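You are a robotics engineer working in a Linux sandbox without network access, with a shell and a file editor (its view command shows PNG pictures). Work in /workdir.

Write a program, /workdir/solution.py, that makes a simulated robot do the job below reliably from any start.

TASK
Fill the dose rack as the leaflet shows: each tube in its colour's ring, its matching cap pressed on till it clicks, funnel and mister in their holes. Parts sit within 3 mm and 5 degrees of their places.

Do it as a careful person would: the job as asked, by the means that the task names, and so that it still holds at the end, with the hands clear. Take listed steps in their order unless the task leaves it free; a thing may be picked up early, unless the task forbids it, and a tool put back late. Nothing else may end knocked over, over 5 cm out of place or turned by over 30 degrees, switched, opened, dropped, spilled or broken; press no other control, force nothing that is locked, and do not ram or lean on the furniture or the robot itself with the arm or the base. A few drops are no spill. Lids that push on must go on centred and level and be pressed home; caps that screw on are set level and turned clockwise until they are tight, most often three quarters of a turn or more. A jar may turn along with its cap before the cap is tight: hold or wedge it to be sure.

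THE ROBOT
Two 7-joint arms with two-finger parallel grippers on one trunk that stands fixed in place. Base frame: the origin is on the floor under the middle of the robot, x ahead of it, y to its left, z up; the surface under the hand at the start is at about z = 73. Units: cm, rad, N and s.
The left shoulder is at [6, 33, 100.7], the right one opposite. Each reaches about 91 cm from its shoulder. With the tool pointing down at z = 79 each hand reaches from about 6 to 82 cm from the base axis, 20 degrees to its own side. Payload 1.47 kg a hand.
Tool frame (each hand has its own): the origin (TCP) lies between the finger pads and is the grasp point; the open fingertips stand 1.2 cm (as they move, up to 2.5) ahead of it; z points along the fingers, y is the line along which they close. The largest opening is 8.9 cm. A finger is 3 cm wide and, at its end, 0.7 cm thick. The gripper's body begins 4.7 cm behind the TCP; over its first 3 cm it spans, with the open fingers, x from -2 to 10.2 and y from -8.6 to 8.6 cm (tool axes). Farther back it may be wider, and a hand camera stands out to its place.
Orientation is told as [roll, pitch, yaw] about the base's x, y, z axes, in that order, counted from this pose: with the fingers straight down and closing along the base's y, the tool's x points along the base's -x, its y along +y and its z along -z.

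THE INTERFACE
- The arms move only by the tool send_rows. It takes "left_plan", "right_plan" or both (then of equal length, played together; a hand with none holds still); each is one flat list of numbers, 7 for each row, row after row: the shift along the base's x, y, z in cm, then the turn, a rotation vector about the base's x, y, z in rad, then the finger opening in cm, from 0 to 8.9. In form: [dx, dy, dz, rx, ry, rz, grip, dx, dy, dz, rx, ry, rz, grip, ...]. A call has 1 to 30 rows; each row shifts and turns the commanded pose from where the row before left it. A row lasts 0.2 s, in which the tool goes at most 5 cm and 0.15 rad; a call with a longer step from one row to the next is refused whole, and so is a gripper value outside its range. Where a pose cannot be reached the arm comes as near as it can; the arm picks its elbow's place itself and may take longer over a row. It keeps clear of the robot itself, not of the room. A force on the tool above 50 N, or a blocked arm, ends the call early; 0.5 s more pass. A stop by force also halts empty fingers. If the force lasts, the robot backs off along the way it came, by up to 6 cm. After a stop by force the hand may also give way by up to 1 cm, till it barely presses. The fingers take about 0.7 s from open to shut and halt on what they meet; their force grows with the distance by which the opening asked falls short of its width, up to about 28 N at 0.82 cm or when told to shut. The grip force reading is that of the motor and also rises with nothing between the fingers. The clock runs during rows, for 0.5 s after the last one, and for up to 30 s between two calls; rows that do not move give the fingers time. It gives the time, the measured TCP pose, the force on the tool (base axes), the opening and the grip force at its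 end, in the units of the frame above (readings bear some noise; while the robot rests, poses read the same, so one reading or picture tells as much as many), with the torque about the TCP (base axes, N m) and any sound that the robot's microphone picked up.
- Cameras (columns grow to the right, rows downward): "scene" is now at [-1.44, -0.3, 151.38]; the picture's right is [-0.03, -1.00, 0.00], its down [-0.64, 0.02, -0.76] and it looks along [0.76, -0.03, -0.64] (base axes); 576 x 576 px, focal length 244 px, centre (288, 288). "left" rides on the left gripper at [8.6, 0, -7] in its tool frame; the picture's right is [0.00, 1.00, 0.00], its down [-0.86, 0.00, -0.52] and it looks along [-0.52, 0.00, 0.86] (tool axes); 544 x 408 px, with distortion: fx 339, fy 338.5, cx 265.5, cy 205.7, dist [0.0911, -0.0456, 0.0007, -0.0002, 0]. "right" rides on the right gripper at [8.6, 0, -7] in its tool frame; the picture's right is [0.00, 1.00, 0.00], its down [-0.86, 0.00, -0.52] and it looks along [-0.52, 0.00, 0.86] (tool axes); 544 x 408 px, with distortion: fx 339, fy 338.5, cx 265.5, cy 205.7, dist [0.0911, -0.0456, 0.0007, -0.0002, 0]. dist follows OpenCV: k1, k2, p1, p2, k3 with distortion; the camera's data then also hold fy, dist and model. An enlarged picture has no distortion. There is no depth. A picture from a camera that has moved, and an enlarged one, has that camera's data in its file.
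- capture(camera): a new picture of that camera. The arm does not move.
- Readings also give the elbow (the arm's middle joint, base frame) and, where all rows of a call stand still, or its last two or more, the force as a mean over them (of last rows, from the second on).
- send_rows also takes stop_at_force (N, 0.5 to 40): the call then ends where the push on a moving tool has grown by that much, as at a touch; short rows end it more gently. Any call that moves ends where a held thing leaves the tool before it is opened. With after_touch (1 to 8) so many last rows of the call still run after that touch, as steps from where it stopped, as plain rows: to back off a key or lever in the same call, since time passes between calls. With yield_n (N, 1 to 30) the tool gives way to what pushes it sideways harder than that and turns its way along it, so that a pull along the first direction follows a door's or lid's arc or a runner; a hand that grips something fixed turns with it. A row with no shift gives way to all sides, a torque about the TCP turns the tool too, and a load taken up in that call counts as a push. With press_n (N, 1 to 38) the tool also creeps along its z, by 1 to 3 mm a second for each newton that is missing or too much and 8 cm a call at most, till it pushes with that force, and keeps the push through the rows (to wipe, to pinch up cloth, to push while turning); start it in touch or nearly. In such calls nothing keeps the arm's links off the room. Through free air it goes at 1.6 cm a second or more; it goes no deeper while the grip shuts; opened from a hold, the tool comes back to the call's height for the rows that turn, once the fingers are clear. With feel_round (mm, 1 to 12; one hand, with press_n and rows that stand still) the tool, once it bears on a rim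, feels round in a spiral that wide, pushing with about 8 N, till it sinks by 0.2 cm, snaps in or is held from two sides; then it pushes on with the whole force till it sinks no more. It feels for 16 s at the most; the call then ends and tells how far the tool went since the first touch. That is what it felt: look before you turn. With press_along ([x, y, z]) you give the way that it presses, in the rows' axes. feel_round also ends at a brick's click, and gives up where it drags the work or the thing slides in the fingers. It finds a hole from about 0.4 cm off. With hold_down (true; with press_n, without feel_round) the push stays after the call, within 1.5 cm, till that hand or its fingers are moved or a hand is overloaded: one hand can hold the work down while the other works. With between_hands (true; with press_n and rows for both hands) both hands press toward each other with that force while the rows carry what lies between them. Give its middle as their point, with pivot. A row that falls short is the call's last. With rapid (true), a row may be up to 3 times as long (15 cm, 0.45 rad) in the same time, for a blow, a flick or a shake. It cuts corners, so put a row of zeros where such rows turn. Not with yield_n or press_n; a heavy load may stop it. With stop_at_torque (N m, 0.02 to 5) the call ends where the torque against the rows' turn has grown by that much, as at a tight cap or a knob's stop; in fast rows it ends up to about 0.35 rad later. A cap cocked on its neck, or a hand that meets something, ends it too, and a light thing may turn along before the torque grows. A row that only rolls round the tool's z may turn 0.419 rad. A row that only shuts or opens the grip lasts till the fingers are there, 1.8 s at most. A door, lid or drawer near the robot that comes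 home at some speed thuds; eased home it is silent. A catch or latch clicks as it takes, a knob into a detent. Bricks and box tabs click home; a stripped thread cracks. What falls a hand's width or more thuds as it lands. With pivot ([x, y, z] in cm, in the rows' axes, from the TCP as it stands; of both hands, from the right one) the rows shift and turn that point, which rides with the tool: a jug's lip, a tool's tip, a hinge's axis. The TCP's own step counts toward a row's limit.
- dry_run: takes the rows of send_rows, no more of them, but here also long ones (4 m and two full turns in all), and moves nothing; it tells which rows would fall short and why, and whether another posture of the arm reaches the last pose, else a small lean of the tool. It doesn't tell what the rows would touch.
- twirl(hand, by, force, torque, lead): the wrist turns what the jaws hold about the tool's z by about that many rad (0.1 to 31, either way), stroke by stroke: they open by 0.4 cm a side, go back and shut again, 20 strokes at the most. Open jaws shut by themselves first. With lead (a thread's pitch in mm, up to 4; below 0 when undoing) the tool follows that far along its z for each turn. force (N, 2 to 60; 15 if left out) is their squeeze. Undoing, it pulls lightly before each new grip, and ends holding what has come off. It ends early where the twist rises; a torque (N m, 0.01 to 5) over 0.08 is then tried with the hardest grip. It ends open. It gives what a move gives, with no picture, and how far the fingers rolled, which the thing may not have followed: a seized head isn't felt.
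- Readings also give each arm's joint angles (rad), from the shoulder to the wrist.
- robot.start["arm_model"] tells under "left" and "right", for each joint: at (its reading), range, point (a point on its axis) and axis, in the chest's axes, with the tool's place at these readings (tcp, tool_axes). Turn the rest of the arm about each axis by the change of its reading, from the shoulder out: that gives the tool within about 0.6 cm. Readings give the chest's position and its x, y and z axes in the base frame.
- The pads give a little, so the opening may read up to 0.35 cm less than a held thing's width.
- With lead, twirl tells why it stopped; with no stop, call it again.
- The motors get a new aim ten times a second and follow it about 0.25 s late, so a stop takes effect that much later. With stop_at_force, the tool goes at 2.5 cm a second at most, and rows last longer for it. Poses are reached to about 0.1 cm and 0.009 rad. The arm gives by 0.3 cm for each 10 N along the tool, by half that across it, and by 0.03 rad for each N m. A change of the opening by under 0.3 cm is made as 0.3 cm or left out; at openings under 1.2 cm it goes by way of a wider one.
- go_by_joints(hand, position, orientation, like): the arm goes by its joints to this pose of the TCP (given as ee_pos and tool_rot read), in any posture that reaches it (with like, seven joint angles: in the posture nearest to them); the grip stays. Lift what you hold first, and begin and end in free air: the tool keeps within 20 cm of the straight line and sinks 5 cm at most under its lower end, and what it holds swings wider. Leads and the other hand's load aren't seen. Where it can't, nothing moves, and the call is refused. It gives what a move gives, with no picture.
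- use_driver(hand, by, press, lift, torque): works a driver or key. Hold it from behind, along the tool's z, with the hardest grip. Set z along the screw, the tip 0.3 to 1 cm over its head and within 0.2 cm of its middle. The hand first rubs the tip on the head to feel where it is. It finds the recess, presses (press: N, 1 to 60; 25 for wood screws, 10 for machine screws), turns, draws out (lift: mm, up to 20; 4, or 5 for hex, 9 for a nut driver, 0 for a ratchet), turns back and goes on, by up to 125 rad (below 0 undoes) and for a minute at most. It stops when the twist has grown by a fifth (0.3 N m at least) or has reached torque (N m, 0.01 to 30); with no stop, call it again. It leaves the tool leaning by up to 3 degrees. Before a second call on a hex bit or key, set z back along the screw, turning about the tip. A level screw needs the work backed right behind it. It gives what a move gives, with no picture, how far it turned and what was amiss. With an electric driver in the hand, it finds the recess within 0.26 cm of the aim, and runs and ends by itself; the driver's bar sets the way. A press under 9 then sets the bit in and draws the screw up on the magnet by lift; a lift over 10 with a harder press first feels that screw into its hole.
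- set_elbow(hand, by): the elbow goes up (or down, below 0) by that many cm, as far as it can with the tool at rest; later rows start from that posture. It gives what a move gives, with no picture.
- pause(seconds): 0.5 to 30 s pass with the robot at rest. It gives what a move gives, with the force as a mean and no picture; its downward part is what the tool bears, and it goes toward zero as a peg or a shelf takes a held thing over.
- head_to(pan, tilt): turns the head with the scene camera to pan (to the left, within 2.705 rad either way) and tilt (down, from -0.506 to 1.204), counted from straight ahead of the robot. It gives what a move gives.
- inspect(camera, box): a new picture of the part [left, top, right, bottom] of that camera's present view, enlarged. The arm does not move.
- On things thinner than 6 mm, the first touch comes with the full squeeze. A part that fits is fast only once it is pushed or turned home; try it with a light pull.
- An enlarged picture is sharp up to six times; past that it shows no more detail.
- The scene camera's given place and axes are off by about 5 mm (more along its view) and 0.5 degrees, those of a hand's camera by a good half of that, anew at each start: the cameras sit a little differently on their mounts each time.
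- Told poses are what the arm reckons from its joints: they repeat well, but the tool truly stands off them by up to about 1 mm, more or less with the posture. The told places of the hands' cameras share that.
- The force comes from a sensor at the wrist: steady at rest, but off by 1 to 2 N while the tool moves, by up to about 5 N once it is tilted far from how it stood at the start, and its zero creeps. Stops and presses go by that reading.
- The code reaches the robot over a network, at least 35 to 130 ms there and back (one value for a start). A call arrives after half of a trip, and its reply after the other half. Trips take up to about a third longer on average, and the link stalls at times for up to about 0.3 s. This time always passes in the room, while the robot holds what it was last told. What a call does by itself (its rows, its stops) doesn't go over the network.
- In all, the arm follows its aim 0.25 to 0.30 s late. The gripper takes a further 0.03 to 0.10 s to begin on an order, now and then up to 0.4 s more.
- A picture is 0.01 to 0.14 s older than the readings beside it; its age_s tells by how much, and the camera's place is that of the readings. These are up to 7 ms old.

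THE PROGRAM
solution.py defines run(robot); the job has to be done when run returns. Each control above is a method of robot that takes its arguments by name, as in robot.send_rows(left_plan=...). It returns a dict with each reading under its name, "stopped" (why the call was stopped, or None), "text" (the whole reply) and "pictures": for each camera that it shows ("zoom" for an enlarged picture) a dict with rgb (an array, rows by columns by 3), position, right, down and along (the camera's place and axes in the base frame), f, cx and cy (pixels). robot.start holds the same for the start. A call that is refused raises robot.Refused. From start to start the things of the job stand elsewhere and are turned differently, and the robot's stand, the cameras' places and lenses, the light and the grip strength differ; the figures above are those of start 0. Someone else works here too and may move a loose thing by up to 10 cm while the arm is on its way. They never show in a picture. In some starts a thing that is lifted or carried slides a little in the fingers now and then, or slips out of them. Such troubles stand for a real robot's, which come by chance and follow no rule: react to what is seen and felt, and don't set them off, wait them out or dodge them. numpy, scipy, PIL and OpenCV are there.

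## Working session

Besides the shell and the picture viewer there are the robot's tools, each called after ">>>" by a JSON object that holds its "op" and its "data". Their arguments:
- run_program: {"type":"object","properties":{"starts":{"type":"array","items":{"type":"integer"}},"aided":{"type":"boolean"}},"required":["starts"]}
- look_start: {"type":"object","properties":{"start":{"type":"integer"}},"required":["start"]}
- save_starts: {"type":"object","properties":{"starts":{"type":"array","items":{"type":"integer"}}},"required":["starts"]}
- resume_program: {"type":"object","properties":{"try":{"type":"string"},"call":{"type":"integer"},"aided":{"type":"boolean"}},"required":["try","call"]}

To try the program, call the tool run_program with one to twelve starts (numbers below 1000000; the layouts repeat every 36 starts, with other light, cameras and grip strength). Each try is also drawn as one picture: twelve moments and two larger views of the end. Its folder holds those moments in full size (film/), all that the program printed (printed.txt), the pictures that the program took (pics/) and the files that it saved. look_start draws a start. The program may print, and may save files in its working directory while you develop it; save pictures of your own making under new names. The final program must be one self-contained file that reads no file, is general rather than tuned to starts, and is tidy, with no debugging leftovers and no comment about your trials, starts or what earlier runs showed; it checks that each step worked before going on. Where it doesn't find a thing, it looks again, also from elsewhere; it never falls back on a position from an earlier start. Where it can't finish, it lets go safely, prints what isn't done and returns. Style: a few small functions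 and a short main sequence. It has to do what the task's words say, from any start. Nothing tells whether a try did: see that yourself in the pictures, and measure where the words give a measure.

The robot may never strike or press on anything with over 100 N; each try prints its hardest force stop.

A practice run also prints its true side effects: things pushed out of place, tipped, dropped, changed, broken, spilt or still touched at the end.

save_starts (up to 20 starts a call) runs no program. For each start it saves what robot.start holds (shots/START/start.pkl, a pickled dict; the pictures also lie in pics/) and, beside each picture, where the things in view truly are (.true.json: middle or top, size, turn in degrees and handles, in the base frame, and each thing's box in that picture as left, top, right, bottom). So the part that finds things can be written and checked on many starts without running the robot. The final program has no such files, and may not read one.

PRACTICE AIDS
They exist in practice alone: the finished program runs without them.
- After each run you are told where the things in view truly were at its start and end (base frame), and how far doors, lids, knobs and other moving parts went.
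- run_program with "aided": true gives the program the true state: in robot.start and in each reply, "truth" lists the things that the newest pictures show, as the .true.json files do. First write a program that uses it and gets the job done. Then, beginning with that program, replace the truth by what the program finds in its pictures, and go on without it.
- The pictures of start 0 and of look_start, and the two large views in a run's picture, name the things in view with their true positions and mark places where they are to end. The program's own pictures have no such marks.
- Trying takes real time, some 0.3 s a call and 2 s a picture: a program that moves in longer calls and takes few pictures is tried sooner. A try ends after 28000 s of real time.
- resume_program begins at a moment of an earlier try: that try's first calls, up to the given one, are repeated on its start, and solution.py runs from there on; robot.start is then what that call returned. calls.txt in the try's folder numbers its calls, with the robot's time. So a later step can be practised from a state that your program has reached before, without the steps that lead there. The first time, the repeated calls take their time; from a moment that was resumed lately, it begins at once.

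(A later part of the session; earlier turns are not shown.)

```bash
cd /workdir && cat src/45_cameras* src/50_bench*
```

```text
# ---------------------------------------------------------------- cameras

class Cameras:
    """Takes pictures, and learns how each camera truly sits and how it sees colours."""

    def __init__(self, robot):
        self.robot = robot
        self.mounts = {name: np.eye(4) for name in ("scene", "left", "right")}
        self.greys = {}

    def zoom(self, name, box):
        return self.robot.inspect(camera=name, box=[int(v) for v in box])["pictures"]["zoom"]

    def picture(self, name):
        first = self.robot.start["pictures"][name]
        height, width = first["rgb"].shape[:2]
        if name != "scene":
            return self.zoom(name, [0, 0, width, height])
        side = min(int(.6 * first["f"]), width // 3)
        left, top = (width - 3 * side) // 2, (height - side) // 2
        tiles = [self.zoom(name, [left + i * side, top, left + (i + 1) * side, top + side]) for i in range(3)]
        return {**tiles[0], "rgb": np.hstack([tile["rgb"] for tile in tiles])}

    def look(self, name, reference=None):
        """A new view. A camera's first one sets its colours: by the table, or by another view."""
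        picture = self.picture(name)
        if name not in self.greys:
            raw = View(name, picture, np.eye(4), 1.)
            pixels = grid(*(np.arange(10, size * .6 if reference else size, 10) for size in raw.size))
            spots = raw.on_level(pixels, TABLE)
            if reference:
                theirs = reference.project(spots)[0]
                ratios = (raw.sample(pixels) / (reference.sample(theirs) + 1e-3))[reference.inside(theirs)]
            else:
                ratios = raw.sample(pixels)[(spots[:, 0] < 43) & (abs(spots[:, 1]) < 35)]
            self.greys[name] = np.median(ratios, 0)
        return View(name, picture, self.mounts[name], self.greys[name])

    def calibrate(self, views, racks):
        """Sets the mounts so that all views agree on the rack; gives its pose and the worst misfit."""
        names = list(self.mounts)
        marks = []
        for view, rack in zip(views, racks):
            found = match_edges(view, RACK, rack[None], .1)
            good = (found.quality[0] > .6) & (RACK.edge_table[:, 6] != PAINTS["walnut"][0])
            normals = found.normals[0, good]
            pixels = view.project(found.points[0, good])[0] + normals * found.offsets[0, good, None]
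            marks.append((RACK.edge_table[good, :3], normals, pixels))

        def misses(x):
            twists = x.reshape(4, 6) * [MOUNT_SPREAD[name] for name in names + ["rack"]]
            for name, twist in zip(names, twists):
                self.mounts[name] = frame(twist[:3], turn(twist[3:]))
            rack = nudged(racks[-1], twists[3], racks[-1][:3, 3])
            result = []
            for view, (points, normals, pixels) in zip(views, marks):
                view.pose = view.told @ self.mounts[view.camera]
                result.append(np.sum((view.project(apply(rack, points))[0] - pixels) * normals, 1))
            return rack, result

        solution = least_squares(lambda x: np.concatenate([*misses(x)[1], 2 * x]), np.zeros(24), loss="soft_l1")
        rack, result = misses(solution.x)
        return rack, max(np.median(abs(r)) if len(r) > 30 else np.inf for r in result)


# ---------------------------------------------------------------- the bench

def painted_pixels(view, paint, pitch):
    pixels = grid(*(np.arange(4, size - 4, pitch) for size in view.size))
    return pixels[likeness(view.sample(pixels), PAINTS[paint]) > .6]


def on_table(points):
    return (points[:, 0] > 15) & (points[:, 0] < 98) & (abs(points[:, 1]) < 72)


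def margin_within(board, pose, points):
    return np.min(board.half - abs(apply(np.linalg.inv(pose), points)[..., :2]), -1)


def distance(shape, a, b):
    """The most by which a point of a shape's axis differs between two poses."""
    ends = [[0, 0, 0], 2 * shape.middle]
    return np.linalg.norm(apply(a, ends) - apply(b, ends), axis=-1).max(-1)


def find_board(view, shape, paint, z, yaws, spread):
    points = view.on_level(painted_pixels(view, paint, 6), z)
    points = points[on_table(points)]
    if not len(points):
        return None, 0
    spots = np.median(points, 0) + grid(steps(-9, 9, 1), steps(-9, 9, 1), [0])
    poses = frame(spots[:, None], turn(np.outer(yaws, UP))).reshape(-1, 4, 4)
    return best_fit([view], shape, promising(view, shape, poses, 20), spread)


class Bench:
    """What is known of the things on the table."""

    def __init__(self):
        self.parts = all_parts()
        self.rack = self.mat = self.leaflet = None

    def known(self):
        return [part for part in self.parts.values() if part.pose is not None]

    def clouds(self, *without):
        fixed = [apply(pose, shape.hull) for pose, shape in ((self.rack, RACK), (self.leaflet, LEAFLET))
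                 if pose is not None and shape not in without]
        return fixed + [part.cloud for part in self.known() if part not in without]

    def level(self, points):
        ground = TABLE + MAT_THICKNESS * (margin_within(MAT, self.mat, points) > 0)
        return np.where(margin_within(RACK, self.rack, points) > 0, self.rack[2, 3], ground)

    def open_ground(self, points):
        """Whether points lie over the table and not in or behind the leaflet."""
        _, across, ahead = apply(np.linalg.inv(self.leaflet), points).T
        return on_table(points) & ((abs(across) > LEAFLET.half[1]) | (ahead > 2))

    def set_rack(self, pose):
        self.rack = pose
        for part in self.parts.values():
            if part.placed:
                part.pose = pose @ part.slot

    def clear_of_leaflet(self, points):
        along, across, ahead = np.moveaxis(apply(np.linalg.inv(self.leaflet), points), -1, 0)
        return ((abs(across) > LEAFLET.half[1] + 3) | (along > LEAFLET.half[0] + 3) | (ahead > 2)).all()

    def pending(self):
        """What can still be done of the leaflet's first unfinished step."""
        for step in STEPS:
            parts = [self.parts[name] for name in step
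                     if "cap" not in name or self.parts[name.replace("cap", "tube")].placed]
            parts = [part for part in parts if part.pose is not None and not part.placed and part.trips < 12]
            if parts:
                return parts
        return []

    def forget(self, parts):
        for part in parts:
            part.pose, part.placed, part.searches = None, False, 0

    def rack_in(self, view, doubt):
        """The rack's pose by one picture, within about so many cm of where it was, and how well it fits."""
        view.screen(self.clouds(RACK) + view.fingers)
        poses = shifted(self.rack, doubt * grid([-1, 0, 1], [-1, 0, 1], [0]))
        return best_fit([view], RACK, poses, doubt * np.array([1, 1, .5, .02, .02, .05]))

    def find_rack(self, view):
        view.screen([])
        pose, match = find_board(view, RACK, "walnut", TABLE + MAT_THICKNESS + RACK_HEIGHT,
                                 np.arange(72) * np.pi / 36, [2, 2, .3, .03, .03, .2])
        if match > .15:
            self.set_rack(pose)
        return match > .15 and self.track_rack(view)

    def track_rack(self, view):
        pose, match = self.rack_in(view, .5)
        if match > .4 and np.linalg.norm(apply(pose, RACK.hull) - apply(self.rack, RACK.hull), axis=1).max() > .4:
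            self.set_rack(pose)
        return match > .4

    def find_mat_and_leaflet(self, view):
        view.screen([])
        self.mat, match = find_board(view, MAT, "mat", TABLE + MAT_THICKNESS, steps(-.12, .12, .03),
                                     [2, 2, .01, 1e-4, 1e-4, .05])
        if match < .2:
            return False
        leaning = self.mat @ frame([27, 0, 12.3], turn([0, -1.05, 0]))
        poses = shifted(leaning, grid(steps(-3, 3, .5), steps(-20, 20, .5), [0]))
        self.leaflet = best_fit([view], LEAFLET, promising(view, LEAFLET, poses, 40),
                                [2, 2, .1, 1e-3, .03, .03])[0]
        return True

    def guesses(self, view, part):
        """Likely poses of a part anywhere in a picture, however it may rest."""
        scale = view.f / (view.eye[2] - TABLE) * .7
        pixels = painted_pixels(view, part.paint, .6 * scale)
        if part.paint in ("white", "metal"):
            pixels = pixels[view.stands_out(pixels, scale)]
        if part.paint == "metal":
            pixels = pixels[self.open_ground(view.on_level(pixels, TABLE)) & view.sees(pixels, 999)]
        for tilt in part.tilts:
            rests = part.rests(tilt, 16)
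            marks = apply(rests, [part.mark * UP])
            spots = view.on_level(pixels, marks[0, 0, 2] + self.rack[2, 3])
            for _ in range(2):
                spots = view.on_level(pixels, marks[0, 0, 2] + np.maximum(self.level(spots), self.mat[2, 3]))
            spots = view.on_level(pixels, marks[0, 0, 2] + self.level(spots))
            spots = spots[self.open_ground(spots) & view.sees(*view.project(spots))]
            yield promising(view, part.shape, shifted(rests[:, None], spots - marks).reshape(-1, 4, 4), 6)

    def settled(self, part, pose):
        """The nearest pose in which a part rests flat on the ground."""
        axis, centre = pose[:3, 2], apply(pose, part.shape.middle)
        tilt = min(part.tilts, key=lambda tilt: abs(tilt - angle_between(axis, UP)))
        spot = frame([*centre[:2], self.level(centre)], turn(np.arctan2(axis[1], axis[0]) * UP))
        return spot @ part.rests(tilt, 1)[0]

    def refit(self, views, part, poses):
        """The best fit near these poses: flat on the ground, unless the pictures say otherwise."""
        loose, loose_match = best_fit(views, part.shape, poses, part.unrest)
        flat, match = best_fit(views, part.shape, self.settled(part, loose)[None], [.7, .7, .03, .003, .003, .1])
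        cloud = apply(flat, part.shape.hull)
        possible = np.mean(self.level(cloud) > cloud[:, 2] + .3) < .02
        return (flat, match) if possible and match > .87 * loose_match else (loose, loose_match)

    def find_part(self, views, part):
        for view in views:
            view.screen(self.clouds(part) + view.fingers)
        poses = np.vstack([poses for view in views for poses in self.guesses(view, part)])
        return self.refit(views, part, poses) if len(poses) else (None, 0)

    def find_parts(self, views, parts):
        """Finds the plainest first, so that it is known what hides the rest."""
        for least in (.55, .4):
            for part in parts:
                if part.pose is None:
                    pose, match = self.find_part(views, part)
                    part.pose = pose if match > least else None
        for part in parts:
            part.searches += part.pose is None

    def confirm(self, view, part):
        """Measures a part by a close view; False if it or something near it is not where it was."""
        view.screen(self.clouds(part) + view.fingers)
        poses = shifted(part.pose, grid([-.7, 0, .7], [-.7, 0, .7], [0]))
        pose, match = self.refit([view], part, poses)
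        if match > .2:
            part.pose = pose
        gone = self.gone(view, .6) if match > .2 else [part]
        self.forget(gone)
        return not gone

    def gone(self, view, least_sight):
        """The parts that a picture should show where they were, and does not."""
        result = []
        for part in self.known():
            if view.inside(view.project(part.centre)[0]):
                view.screen(self.clouds(part) + view.fingers)
                pose = fit([view], part.shape, part.pose[None], np.multiply(part.unrest, .4), reaches=(.5, .2, .1))
                match, sight = score([view], part.shape, pose)
                if sight[0] > least_sight and (match[0] < .2 or distance(part.shape, pose[0], part.pose) > 1.2):
                    result.append(part)
        return result
```

```bash
cd /workdir && cat src/60_plan* src/70_cell*
```

```text
# ---------------------------------------------------------------- planning

class Space:
    """Height maps of the bench, widened by ever larger margins."""
    CELL, CORNER, MARGINS = .25, np.array([-10, -100]), (.25, .6, 1.2)

    def __init__(self, bench, *without):
        x, y = np.meshgrid(np.arange(520), np.arange(800), indexing="ij", sparse=True)
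        x, y = x * self.CELL + self.CORNER[0], y * self.CELL + self.CORNER[1]
        places = np.stack(np.broadcast_arrays(x, y, TABLE), -1)
        ground = TABLE + MAT_THICKNESS * (margin_within(MAT, bench.mat, places) > -.3)
        things = np.where((x > 100) | (y < -84), 130, np.where(abs(y) > 70, TABLE + 6, 0)).astype(np.float32)
        points = np.vstack([*bench.clouds(*without), apply(bench.mat, MAT_STUDS)])
        np.maximum.at(things, self.cells(points), points[:, 2])
        self.maps = []
        for margin in self.MARGINS:
            disc = cv2.getStructuringElement(cv2.MORPH_ELLIPSE, (int(margin / self.CELL) * 2 + 3,) * 2)
            self.maps.append(np.maximum(cv2.dilate(things, disc) + .7 * margin, ground + .15 + .1 * margin))

    def cells(self, points):
        cells = np.clip(((points[..., :2] - self.CORNER) / self.CELL + .5).astype(int), 0, [519, 799])
        return cells[..., 0], cells[..., 1]

    def room(self, arm, poses, points):
        """How many of the margins the tool's points and the wrist keep at each pose."""
        wrist, forearm = (v[:, None] for v in arm.posture(poses)[:2])
        belly = np.vstack([circle(3.5, -4.5, 6), circle(5.5, -1, 6)])
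        points = np.hstack([apply(poses, points), *(wrist - back * forearm + belly for back in (0, 7, 14))])
        cells = self.cells(points)
        return sum((points[..., 2] > heights[cells]).all(1) for heights in self.maps)


def grips_of(part):
    """Tool poses in a part's frame that hold it well between the pads, and what speaks against each."""
    radius, low, high = part.band
    tip = fingertip(2 * radius)
    pitches = np.radians([0, *np.outer([10, 20, 30, 40, 50, 90, 130, 140, 150], [1, -1]).ravel(), 180])
    pitch, height, bite = grid(pitches, steps(low, high, .8), [-.5, .2, 1]).T
    rotation = turn(np.outer(pitch, [0, 1, 0])) @ FINGERS_DOWN
    grips = frame(np.outer(height, UP) + rotation[..., 2] * (bite - tip)[:, None], rotation)
    inverse = np.linalg.inv(grips)
    x, _, z = np.moveaxis(apply(inverse, np.outer(np.arange(low + .05, high, .1), UP)), -1, 0)
    contact = .1 * np.sum((abs(x) < 1.4) & (z < tip - .1) & (z > tip - 4), 1)
    depth = -apply(inverse, part.shape.hull)[..., 2].min(1)
    good = (contact > min(1.5, .85 * (high - low))) & (depth < 3.5)
    cost = 1.5 * (1 - np.minimum(contact / min(high - low, 2.4), 1)) + .25 * np.maximum(depth, 0)
    return grips[good], cost[good]


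def aimed(pose, grip, like):
    """The tool's pose for a grip on a part at a pose, spun about the part's axis to be most like another."""
    tools = pose @ spins(720) @ grip
    return tools[np.argmax(np.sum(tools[:, :3, :3] * like[:3, :3], (1, 2)))]


def holds(space, arm, part, pose, grips, play):
    """For each grip on a part at a pose: the least cost of any spin, and the tool's pose for it."""
    tools = pose @ spins(48) @ grips[:, None]
    costs = arm.strain(tools) + arm.strain(shifted(tools, 8 * UP)) / 2 + 8 * tools[..., 2, 1] ** 2
    costs[costs > costs.min(1, keepdims=True) + 9] = np.inf
    within = np.isfinite(costs)
    points = gripper_points(2 * part.band[0] + play, fingertip(2 * part.band[0]))
    if within.any():
        rooms = np.concatenate([space.room(arm, some, points) for some in chunks(tools[within])])
        costs[within] += np.array([np.inf, 2.5, .7, 0])[rooms]
    best = np.arange(len(grips)), np.argmin(costs, 1)
    return costs[best], tools[best]


def viewpoints(space, arm, target, distance, count):
    """Tool poses that aim the hand's camera down at a point, from different sides."""
    leans = grid(steps(-.6, .6, .2), steps(-.6, .6, .2), [0])
    tools = tool_frame(np.zeros(3), leans[:, None], np.arange(24) * np.pi / 12).reshape(-1, 4, 4)
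    tools = shifted(tools, target - rotate(tools, [HAND_CAMERA + distance * HAND_SIGHT])[:, 0])
    sights = rotate(tools, [HAND_SIGHT])[:, 0]
    costs = 3 * arm.strain(tools) + 3 * angle_between(sights, -UP) ** 2
    points = gripper_points(WIDE, fingertip(WIDE))
    costs[(space.room(arm, tools, points) < 3) | (apply(tools, points)[..., 2].min(1) < OVER_ALL)] = np.inf
    for _ in range(count):
        best = np.argmin(costs)
        if costs[best] < np.inf:
            yield tools[best]
        costs += (2 * np.exp(-(angle_between(sights, sights[best]) / .5) ** 2)
                  + 2 * np.exp(-(angle_between(tools[:, :3, 1], tools[best, :3, 1]) / 1.2) ** 2))


def spare_spot(bench, part):
    """The roomiest flat place in front of both arms."""
    spots = grid(np.arange(32, 60, 1.5), np.arange(-30, 31, 1.5), [TABLE])
    others = np.vstack([cloud[::5] for cloud in bench.clouds(part)])
    room = cKDTree(others[:, :2]).query(spots[:, :2])[0]
    flat = abs(margin_within(MAT, bench.mat, spots)) > 5.5
    worth = np.minimum(room, 15) - .12 * abs(spots[:, 1]) - .15 * abs(spots[:, 0] - 41) - 99 * ~flat
    spot = spots[np.argmax(worth)]
    return np.array([*spot[:2], bench.level(spot)])


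@dataclass
class Trip:
    cost: float
    arm: Arm
    part: Part
    grip: np.ndarray        # the tool in the part's frame
    take: np.ndarray        # the tool when it grips
    leave: np.ndarray       # the tool when it lets go
    stop: np.ndarray        # the part then; None if that is its place in the rack


class Planner:
    """Finds the trips that bring one part to its place: straight, or by way of a spare spot."""

    def __init__(self, bench, arms, part, without=()):
        self.bench, self.arms, self.part = bench, arms, part
        self.space = Space(bench, part, *without)
        self.grips, self.grip_costs = grips_of(part)

    def leave(self, arm, stop, grips):
        if stop is not None:
            return holds(self.space, arm, self.part, stop, grips, GRASP_PLAY)
        costs, tools = holds(self.space, arm, self.part, self.bench.rack @ self.part.slot, grips, RELEASE_PLAY)
        camera = apply(grips, [HAND_CAMERA])[:, 0]
        blind = np.maximum(1 - np.hypot(camera[:, 0], camera[:, 1]) / 6.5, 0)
        askew = angle_between(grips[:, :3, 2], -UP) ** 2 * (12 if self.part.name.endswith("cap") else 1)
        return costs + 14 * blind + askew, tools

    def spare_stops(self, tilts):
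        spot = spare_spot(self.bench, self.part)
        return [shifted(rest, spot) for tilt in tilts for rest in self.part.rests(tilt, 12)]

    def stops(self):
        """The rack and the spare poses, each with the cost of the trips still needed from there."""
        stops = [None, *self.spare_stops(self.part.tilts)]
        costs = np.array([np.concatenate([self.leave(arm, stop, self.grips)[0] + self.grip_costs / 2
                                          for arm in self.arms]) for stop in stops])
        legs = np.min(costs[:, None] + costs, -1) + 2.5
        remaining = np.r_[0, np.full(len(stops) - 1, np.inf)]
        for _ in range(3):
            remaining = np.minimum(remaining, np.min(legs + remaining, 1))
        return [(stop, rest) for stop, rest in zip(stops, remaining) if rest < np.inf]

    def trips(self, stops, holder=None, grip=None):
        """The first trips, cheapest first; with a holder, for the grip that it has on the part."""
        trips = []
        for arm in [holder] if holder else self.arms:
            if holder:
                grips, costs, takes = grip[None], np.zeros(1), arm.pose[None]
            else:
                costs, takes = holds(self.space, arm, self.part, self.part.pose, self.grips, GRASP_PLAY)
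                for failed in self.part.failures:
                    costs += 2 * (np.sum(takes[:, :3, :3] * failed[:3, :3], (1, 2)) > 2.9)
                good = np.isfinite(costs)
                grips, costs, takes = self.grips[good], (costs + self.grip_costs)[good], takes[good]
            for stop, rest in stops if len(grips) else ():
                more, leaves = self.leave(arm, stop, grips)
                trips += [Trip(cost, arm, self.part, *poses, stop)
                          for cost, *poses in zip(costs + more + rest, grips, takes, leaves) if cost < np.inf]
        return sorted(trips, key=lambda trip: trip.cost)

    def best(self, holder=None, grip=None):
        trips = self.trips([(None, 0)], holder, grip)
        if not trips or trips[0].cost > 5:
            trips = self.trips(self.stops(), holder, grip)
        return first_workable(trips, holder)


def first_workable(trips, holder=None):
    """The first trip whose poses the robot itself finds within reach."""
    refused = []
    for trip in trips:
        ends = np.array([trip.take, trip.leave])
        if len(refused) < 12 and not any(arm is trip.arm and np.allclose(ends[:, :3, :3], other[:, :3, :3], atol=.1)
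                                         for arm, other in refused):
            way = [shifted(trip.take, 8 * UP), trip.take] if not holder else []
            if trip.arm.can_follow([*way, shifted(trip.leave, 8 * UP), trip.leave]):
                return trip
            refused.append((trip.arm, ends))
    return None


def clearing_trip(bench, arms, part):
    """A trip that takes a loose thing out of the way to a part."""
    loose = sorted((other for other in bench.known() if other is not part and not other.placed),
                   key=lambda other: np.linalg.norm(other.centre - part.centre))
    for group in [[other] for other in loose[:5]] + [loose[:count] for count in range(2, 7)]:
        if Planner(bench, arms, part, group).best():
            for other in group:
                planner = Planner(bench, arms, other)
                trip = first_workable(planner.trips([(stop, 0) for stop in planner.spare_stops(other.tilts[:2])]))
                if trip:
                    return trip
    return None


def next_trip(bench, arms, pending):
    """The listed order holds unless a later part of the same step is much easier to get."""
    trips = []
    for part in pending:
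        trips += filter(None, [Planner(bench, arms, part).best()])
        if trips and trips[-1].cost < 9:
            break
    if trips:
        return min(trips, key=lambda trip: trip.cost)
    return next(filter(None, (clearing_trip(bench, arms, part) for part in pending)), None)


# ---------------------------------------------------------------- getting about and looking

class Cell:
    """The robot at its bench: it gets about, and keeps what is known of the bench up to date."""

    def __init__(self, robot):
        self.robot, self.readings = robot, dict(robot.start)
        self.arms = [Arm(robot, self.readings, side) for side in ("left", "right")]
        self.cameras, self.bench, self.scene = Cameras(robot), Bench(), None

    def travel(self, arm, goal):
        """Goes up, across over whatever may stand on the table, and down; False if stopped."""
        points = arm.points
        start, end = raised(np.array([arm.pose, goal]), points, OVER_ALL)
        for limit in (99, 72, 66, 60):
            inner = [shifted(pose, [min(limit - pose[0, 3], 0), 0, 0]) for pose in (start, end)]
            across = raised(arm.path([*inner, end], start=start), points, OVER_ALL)
            if self.bench.leaflet is None or self.bench.clear_of_leaflet(apply(across, points)):
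                break
        path = np.concatenate([arm.path([start]), across[1:], arm.path([goal], start=end)[1:]])
        return len(path) < 2 or not arm.send(arm.rows(path))

    def park(self):
        for arm in self.arms:
            if np.linalg.norm(arm.pose[:3, 3] - arm.park_pose()[:3, 3]) > 2:
                self.travel(arm, arm.park_pose())

    def look(self, arm, shade=.4):
        view = self.cameras.look(arm.side, self.scene)
        view.shade = shade
        view.fingers = [apply(arm.pose, finger_points(arm.opening, fingertip(arm.opening), .25))]
        return view

    def look_round(self, arm, target, distance, count):
        views = []
        arm.grip = WIDE
        for pose in viewpoints(Space(self.bench), arm, target, distance, count):
            if arm.can_follow([pose]) and self.travel(arm, pose):
                views.append(self.look(arm, .75))
        return views

    def overview(self, count):
        """Views of the whole work area, each half from the hand on its side."""
        views = []
        for arm in self.arms:
            views += self.look_round(arm, np.array([self.bench.mat[0, 3] + 3, 24 * arm.sign, TABLE]), 42, count)
            self.park()
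        return views

    def find_furnishings(self):
        """Finds the rack, the mat and the leaflet; the head turns a little for each new try."""
        for pan in (0, .15, -.15):
            self.readings.update(self.robot.head_to(pan=pan, tilt=.87))
            self.scene = self.cameras.look("scene")
            if self.bench.find_rack(self.scene) and self.bench.find_mat_and_leaflet(self.scene):
                return True
        return False

    def calibrate(self):
        """Shows the rack to all cameras till they agree on where it is."""
        for _ in range(3):
            self.park()
            if not self.find_furnishings():
                return False
            views = []
            for arm in self.arms:
                views += self.look_round(arm, self.bench.rack[:3, 3], 26, 3)
                self.park()
            views.append(self.scene)
            rack, misfit = self.cameras.calibrate(views, [self.bench.rack_in(view, 1)[0] for view in views])
            if misfit < .7:
                self.bench.set_rack(rack)
                return self.bench.find_mat_and_leaflet(self.scene)
            self.cameras.mounts = dict.fromkeys(self.cameras.mounts, np.eye(4))
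        return False

    def survey(self):
        """Checks that everything is still where it was, and seeks what is not."""
        bench = self.bench
        self.park()
        self.scene = self.cameras.look("scene")
        if not (bench.track_rack(self.scene) or bench.find_rack(self.scene)):
            return False
        bench.forget(bench.gone(self.scene, .6))
        for count in (1, 3):
            sought = [part for part in bench.parts.values() if part.pose is None and part.searches < 2]
            if sought:
                bench.find_parts([self.scene, *self.overview(count)], sought)
        return True
```

```bash
cd /workdir && cat src/80_trips* dev/tail.py dev/build.sh dev/sum.py dev/sh.sh dev/ed.py
```

```text
# ---------------------------------------------------------------- handling

def holding(trip):
    return trip.arm.grip == 0 and abs(trip.arm.opening - 2 * trip.part.band[0]) < .4


def set_held(trip, pose):
    """Notes that the part in the hand is at this pose."""
    trip.grip = np.linalg.inv(pose) @ trip.arm.pose
    trip.arm.load = apply(np.linalg.inv(trip.grip), trip.part.shape.hull[::7])


def held_pose(trip):
    return trip.arm.pose @ np.linalg.inv(trip.grip)


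def let_go(trip, play):
    trip.arm.set_grip(max(trip.arm.opening, 2 * trip.part.band[0]) + play)
    trip.arm.load = np.empty((0, 3))


def fetch(cell, trip):
    """Looks at the part from close by, and grips it if all is as planned."""
    arm, part, bench = trip.arm, trip.part, cell.bench
    arm.grip = 2 * part.band[0] + GRASP_PLAY
    if not cell.travel(arm, raised(trip.take @ frame([0, 0, -4]), arm.points, OVER_LOOSE)):
        return False
    if not bench.confirm(cell.look(arm), part):
        return False
    take = aimed(part.pose, trip.grip, trip.take)
    if not Space(bench, part).room(arm, take[None], gripper_points(arm.grip - .3, fingertip(arm.grip)))[0]:
        return False
    arm.move(raised(take, arm.points, OVER_LOOSE), raised(take, arm.points, part.cloud[:, 2].max() + .8))
    if arm.move(take, speed=.5, stop_at_force=5):
        return False
    arm.set_grip(0)
    if not holding(trip):
        let_go(trip, GRASP_PLAY)
        return False
    across = arm.pose[:3, 1]
    set_held(trip, shifted(part.pose, across * ((arm.pose[:3, 3] - part.centre) @ across)))
    return True


def measure_grip(view, trip):
    """Sees how the part sits in the fingers now; False if it is not made out."""
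    shape, tool, pose = trip.part.shape, trip.arm.pose, held_pose(trip)
    axes = tool[:3, :3]
    view.screen(view.fingers)
    steady, match = best_fit([view], shape, pose[None], [.3, .2, .15, .005, .005, .005], axes)
    slides = grid(steps(-1, 1, .5), [0], steps(-1, 2, .5), [0], steps(-.45, .45, .15), [0])
    poses = nudged(pose, slides @ np.kron(np.eye(2), axes.T), apply(tool, 1.5 * UP))
    slid, better = best_fit([view], shape, promising(view, shape, poses, 12), [.5, .2, .5, .01, .1, .01], axes)
    if max(match, better) > .25:
        set_held(trip, slid if better > 1.1 * match else steady)
    return max(match, better) > .25


def sight_seat(cell, trip):
    """Measures the held part and its place in one picture; gives that place, or None."""
    bench, part, view = cell.bench, trip.part, cell.look(trip.arm)
    if not measure_grip(view, trip):
        return None
    part.pose = held_pose(trip)
    rack, match = bench.rack_in(view, .3)
    if match < .25:
        return None
    bench.set_rack(rack)
    if not part.name.endswith("cap"):
        return rack @ part.slot
    tube = bench.parts[part.name.replace("cap", "tube")]
    view.screen(bench.clouds(tube) + view.fingers)
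    pose = fit([view], tube.shape, tube.pose[None], [.06, .06, .01, .004, .004, .004], reaches=(.3, .15, .08))[0]
    return pose @ np.linalg.inv(tube.slot) @ part.slot


def gap(trip, seat):
    """How far the held part still is from its seat, along the way in."""
    return (held_pose(trip)[:3, 3] - seat[:3, 3]) @ seat[:3, 2]


def over(trip, seat, height):
    """The tool's pose that holds the part so far out of its seat."""
    return aimed(seat @ frame(height * UP), trip.grip, trip.arm.pose)


def press(arm, way, force, **options):
    arm.send(np.tile([0, 0, 0, 0, 0, 0, arm.grip], (8, 1)), press_n=force, press_along=list(way), **options)


def insert(cell, trip, seat):
    """Brings the held part down into its seat; True if it got there."""
    arm, part = trip.arm, trip.part
    arm.move(over(trip, seat, part.sunk + 1.5))
    if arm.move(over(trip, seat, part.sunk + .6), speed=.5, stop_at_force=4):
        return False
    seat = sight_seat(cell, trip)
    if seat is None:
        return False
    arm.sounds, down = "", -seat[:3, 2]
    arm.move(over(trip, seat, part.sunk + .3))
    arm.move(over(trip, seat, -.5), speed=.3, stop_at_force=4)
    if holding(trip) and gap(trip, seat) > part.sunk - .3:
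        press(arm, down, 8, feel_round=4)
    if holding(trip) and .3 < gap(trip, seat) < part.sunk - .3:
        press(arm, down, 10)
    if not holding(trip) or gap(trip, seat) > .45:
        return False
    if not part.name.endswith("cap"):
        return True
    for force in (16, 27, 38):
        if "snap" not in arm.sounds:
            press(arm, down, force)
    return "snap" in arm.sounds


def set_down(cell, trip):
    """Sets the held part on the table, as gently as a touch."""
    arm = trip.arm
    cell.travel(arm, raised(trip.leave, arm.points, OVER_ALL))
    if holding(trip):
        measure_grip(cell.look(arm), trip)
        leave = aimed(trip.stop, trip.grip, trip.leave)
        arm.move(shifted(leave, 1.5 * UP))
        arm.move(shifted(leave, -2 * UP), speed=.3, stop_at_force=3)
    trip.part.pose = cell.bench.settled(trip.part, held_pose(trip)) if holding(trip) else None
    let_go(trip, GRASP_PLAY)


def deliver(cell, trip):
    """Takes the held part to its place, planning anew if it slid or the rack was moved."""
    arm, part, bench = trip.arm, trip.part, cell.bench
    origin = Trip(0, arm, part, trip.grip, trip.take, trip.take, part.pose)
    for _ in range(4):
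        if trip.stop is not None:
            break
        cell.travel(arm, raised(trip.leave, arm.points, OVER_ALL))
        seat = sight_seat(cell, trip) if holding(trip) else None
        if seat is not None and np.linalg.norm((over(trip, seat, 0) - trip.leave)[:3, 3]) < 1.2:
            if insert(cell, trip, seat):
                part.placed, part.pose = True, bench.rack @ part.slot
                return let_go(trip, RELEASE_PLAY)
        if not holding(trip):
            part.pose = None
            return let_go(trip, GRASP_PLAY)
        origin.grip = trip.grip
        if seat is None:
            cell.park()
            bench.track_rack(view := cell.cameras.look("scene")) or bench.find_rack(view)
        trip = Planner(bench, cell.arms, part).best(arm, trip.grip) or origin
    return set_down(cell, origin if trip.stop is None else trip)


def run(robot):
    cell = Cell(robot)
    bench = cell.bench
    if cell.calibrate():
        while cell.survey() and (pending := bench.pending()):
            trip = next_trip(bench, cell.arms, pending)
            if trip is None:
                for part in pending:
                    part.trips += 4
                continue
            trip.part.trips += 1
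            if fetch(cell, trip):
                deliver(cell, trip)
            else:
                trip.part.failures.append(trip.take)
    cell.park()
    left = [part.name for part in bench.parts.values() if not part.placed]
    print("Not done: " + ", ".join(left) if left else "The rack is filled.")


# ======== development logging (not in the final program)
import pickle as _pk, time as _tm, traceback as _tb
np.set_printoptions(precision=2, suppress=True, linewidth=200)
_LOG = []; _ST = {'n': 0, 't0': _tm.time(), 'time': 0, 'out': []}
def _say(*a):
    line = f"[{_ST['n']} t{_ST['time']:.0f} r{_tm.time()-_ST['t0']:.0f}] " + ' '.join(str(x) for x in a)
    _ST['out'].append(line)
    if _ST.get('echo'): print(line, flush=True)
def _pp(P):
    if P is None: return 'None'
    z = P[:3, 2]; return f"{P[:3,3]} tilt{np.degrees(np.arccos(np.clip(z[2],-1,1))):.1f} az{np.degrees(np.arctan2(z[1],z[0])):.0f}"
class _Rec:
    def __init__(s, r):
        s.r = r; s.start = r.start; s.Refused = r.Refused
    def __getattr__(s, name):
        def call(**kw):
            _ST['n'] += 1
            if _ST['time'] > 1500: raise KeyboardInterrupt('dev time limit')
            try: rep = getattr(s.r, name)(**kw)
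            except s.Refused as e:
                _LOG.append((name, kw, str(e))); _say('REFUSED', name, e); raise
            keep = dict(rep)
            if keep.get('pictures'): keep['pictures'] = {k: {**v, 'rgb': None} for k, v in keep['pictures'].items()}
            _LOG.append((name, kw, keep)); _ST['time'] = rep.get('time', _ST['time'])
            if 'truth' in rep: _ST['truth'] = rep['truth']
            if name == 'dry_run' and 'fall short' in rep['text'] or name == 'dry_run' and _ST.setdefault('dry', 0) < 2: _ST['dry'] = _ST.get('dry', 0) + 1; _say('   dry', rep['text'][:260].replace('\n', ' | '))
            if name == 'send_rows':
                h = 'left' if 'left_plan' in kw else 'right'; o = {k: v for k, v in kw.items() if 'plan' not in k and k != 'press_along'}
                extra = [l[:150] for l in rep['text'].splitlines() if not l.startswith(('time', 'left_', 'right_', 'chest', 'head ', 'truth')) and 'as much as was asked' not in l and 'joints allow' not in l]
                if o or rep['stopped'] or extra: _say('   send', h[0], o, 'STOP' if rep['stopped'] else '', rep[h + '_ee_pos'], 'F', rep[h + '_ft_force'], 'o', rep[h + '_opening'], extra)
            return rep
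        return call
def _wrap(owner, name, after):
    f = owner[name] if isinstance(owner, dict) else getattr(owner, name)
    def g(*a, **k):
        r = f(*a, **k); after(r, *a, **k); return r
    if isinstance(owner, dict): owner[name] = g
    else: setattr(owner, name, g)
_G = globals(); _FITS = []
_wrap(_G, 'best_fit', lambda r, *a, **k: _FITS.append(r))
_wrap(Cameras, 'calibrate', lambda r, s, *a: _say('calibrated', _pp(r[0]), 'misfit', round(r[1], 2), {k: (m[:3, 3], 1000 * Rotation.from_matrix(m[:3, :3]).as_rotvec()) for k, m in s.mounts.items()}))
_wrap(Bench, 'find_mat_and_leaflet', lambda r, s, v: _say('mat', r, _pp(s.mat), 'leaflet', _pp(s.leaflet), 'rack', _pp(s.rack)))
_wrap(Bench, 'find_part', lambda r, s, v, p: _say('  find', p.name, len(v), _pp(r[0]), round(r[1], 2)))
_wrap(Bench, 'rack_in', lambda r, s, v, d: _say('  rack', v.camera[0], _pp(r[0]), round(r[1], 2)))
_wrap(Bench, 'gone', lambda r, s, v, d: r and _say('  GONE', v.camera, [p.name for p in r]))
_wrap(Bench, 'confirm', lambda r, s, v, p: _say('  confirm', r, _pp(_FITS[-1][0]), round(_FITS[-1][1], 2)))
_wrap(_G, 'next_trip', lambda t, b, a, pend: _say('TRIP', [p.name for p in pend] if t is None else f"{t.part.name} {t.arm.side} c{t.cost:.1f} beta{np.degrees(np.arctan2(-t.grip[0,2],-t.grip[2,2])):.0f} grip{t.grip[:3,3]} from {_pp(t.part.pose)} stop {_pp(t.stop)}"))
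_wrap(_G, 'fetch', lambda r, c, t: _say('  fetch', r, t.arm.opening, _pp(np.linalg.inv(t.grip))))
_wrap(_G, 'measure_grip', lambda r, v, t: _say('  grip', r, *[f"{_pp(np.linalg.inv(t.arm.pose) @ f[0])} {f[1]:.2f} |" for f in _FITS[-2:]]))
_wrap(_G, 'sight_seat', lambda r, c, t: _say('  seat', _pp(r), 'held', _pp(held_pose(t))))
_wrap(_G, 'insert', lambda r, c, t, s: _say('  INSERT', r, 'gap', round(gap(t, s), 2), _pp(held_pose(t))))
_wrap(_G, 'set_down', lambda r, c, t: _say('  set down', _pp(t.part.pose)))
_SNAP = {}
_wrap(Cell, '__init__', lambda r, s, robot: _ST.update(cell=s))
def _snap(v, s, name, *a):
    b = _ST['cell'].bench
    _SNAP[_ST['n']] = dict(camera=name, mount=s.mounts[name].copy(), grey=s.greys[name], rack=b.rack, mat=b.mat, leaflet=b.leaflet, parts={p.name: (p.pose, p.placed) for p in b.parts.values()}, trip=_ST.get('trip') and (_ST['trip'].part.name, _ST['trip'].grip, _ST['trip'].take, _ST['trip'].leave))
_wrap(Cameras, 'look', _snap)
for _n in ('fetch', 'sight_seat', 'set_down'):
    _G[_n] = (lambda f: lambda c, t: (_ST.update(trip=t), f(c, t))[1])(_G[_n])
_run = run
def run(robot):
    try: _run(_Rec(robot))
    except BaseException: _say(_tb.format_exc()); print(_tb.format_exc()[-900:])
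    finally:
        if not _ST.get('echo'):
            open('log.txt', 'w').write('\n'.join(_ST['out']) + '\n')
            st = dict(robot.start); _pk.dump((st, _LOG, _SNAP), open('replies.pkl', 'wb'))
#!/bin/sh
# dev/build.sh [final] : concatenates src into solution.py
cd /workdir; cat src/*.py > solution.py; [ "$1" = final ] || cat ${TAIL:-dev/tail.py} >> solution.py
python -c "import ast;ast.parse(open('/workdir/solution.py').read())" && wc -l solution.py
import sys,re,glob
# one line per trip
for d in sys.argv[1:]:
  for f in sorted(glob.glob(f'/workdir/runs/{d}*/log.txt')):
    print('==',f.split('/')[-2]); line=''
    for l in open(f):
        m=re.match(r'\[(\d+) t(\d+) r(\d+)\] +(.*)',l)
        if not m: continue
        n,t,r,x=m.groups()
        if x.startswith('TRIP'):
            print(line); x=re.sub(r' grip\[.*?\]','',x[5:]); x=re.sub(r' +',' ',x).replace(' stop None','').replace('from ',''); x=re.sub(r'(\.\d)\d',r'\1',x); x=re.sub(r' tilt0\.\d az-?\d+','',x); line=f'{n} t{t} {x}:'
        elif x.startswith('calibrated'): line+=' cal'+x[10:x.index('{')]
        elif x.startswith('confirm'): line+=' c'+x.split()[-1]+('' if 'True' in x else '!')
        elif x.startswith('fetch False'): line+=' FETCH-FAIL'
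        elif x.startswith('grip'):
            s=[float(v) for v in re.findall(r'(\d\.\d\d) \|',x)]; line+=f' g{s[0]:.2f}'[0:2]+f'{s[0]:.2f}'[1:]+(f'/SLID{s[1]:.2f}' if s[1]>1.1*s[0] else '')
        elif x.startswith('seat None'): line+=' NOSEAT'
        elif x.startswith('INSERT'): line+=(' IN' if 'True' in x else ' INSERT-FAIL')+x.split()[3]
        elif x.startswith('GONE'): line+=' '+x
        elif x.startswith('set down'): line+=' setdown'
        elif x.startswith('REFUSED'): line+=' '+x[:100]
        elif x.startswith('dry') and 'every row' not in x: line+=' dry!'
        elif x.startswith('send'):
            if 'feel_round' in x: line+=' feel'
            elif 'press_n' in x: line+=' p'+re.search(r"press_n': (\d+)",x).group(1)
            for h in re.findall(r"heard: ([^']*)",x): line+=f' <{h}>'
            for h in re.findall(r"stopped in row \d+ \(\w+ hand\): ([^'\"]{0,60})",x):
                if 'it sank' not in h: line+=f' STOP@{n}({h})'
    print(line); print('end',n,t,r)
show () 
{ 
    awk -v a=$2 -v b=$3 '{n=substr($1,2)+0} n>=a&&n<=b' runs/$1/log.txt | cut -c1-${4:-250}
}
def sub(p,*pairs):
    p='/workdir/'+p; s=open(p).read()
    for a,b in pairs:
        assert a in s,(p,a); s=s.replace(a,b)
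    open(p,'w').write(s)
def between(p,a,b,new):
    p='/workdir/'+p; s=open(p).read(); i=s.index(a); j=s.index(b,i) if b else len(s); open(p,'w').write(s[:i]+new+s[j:])
```

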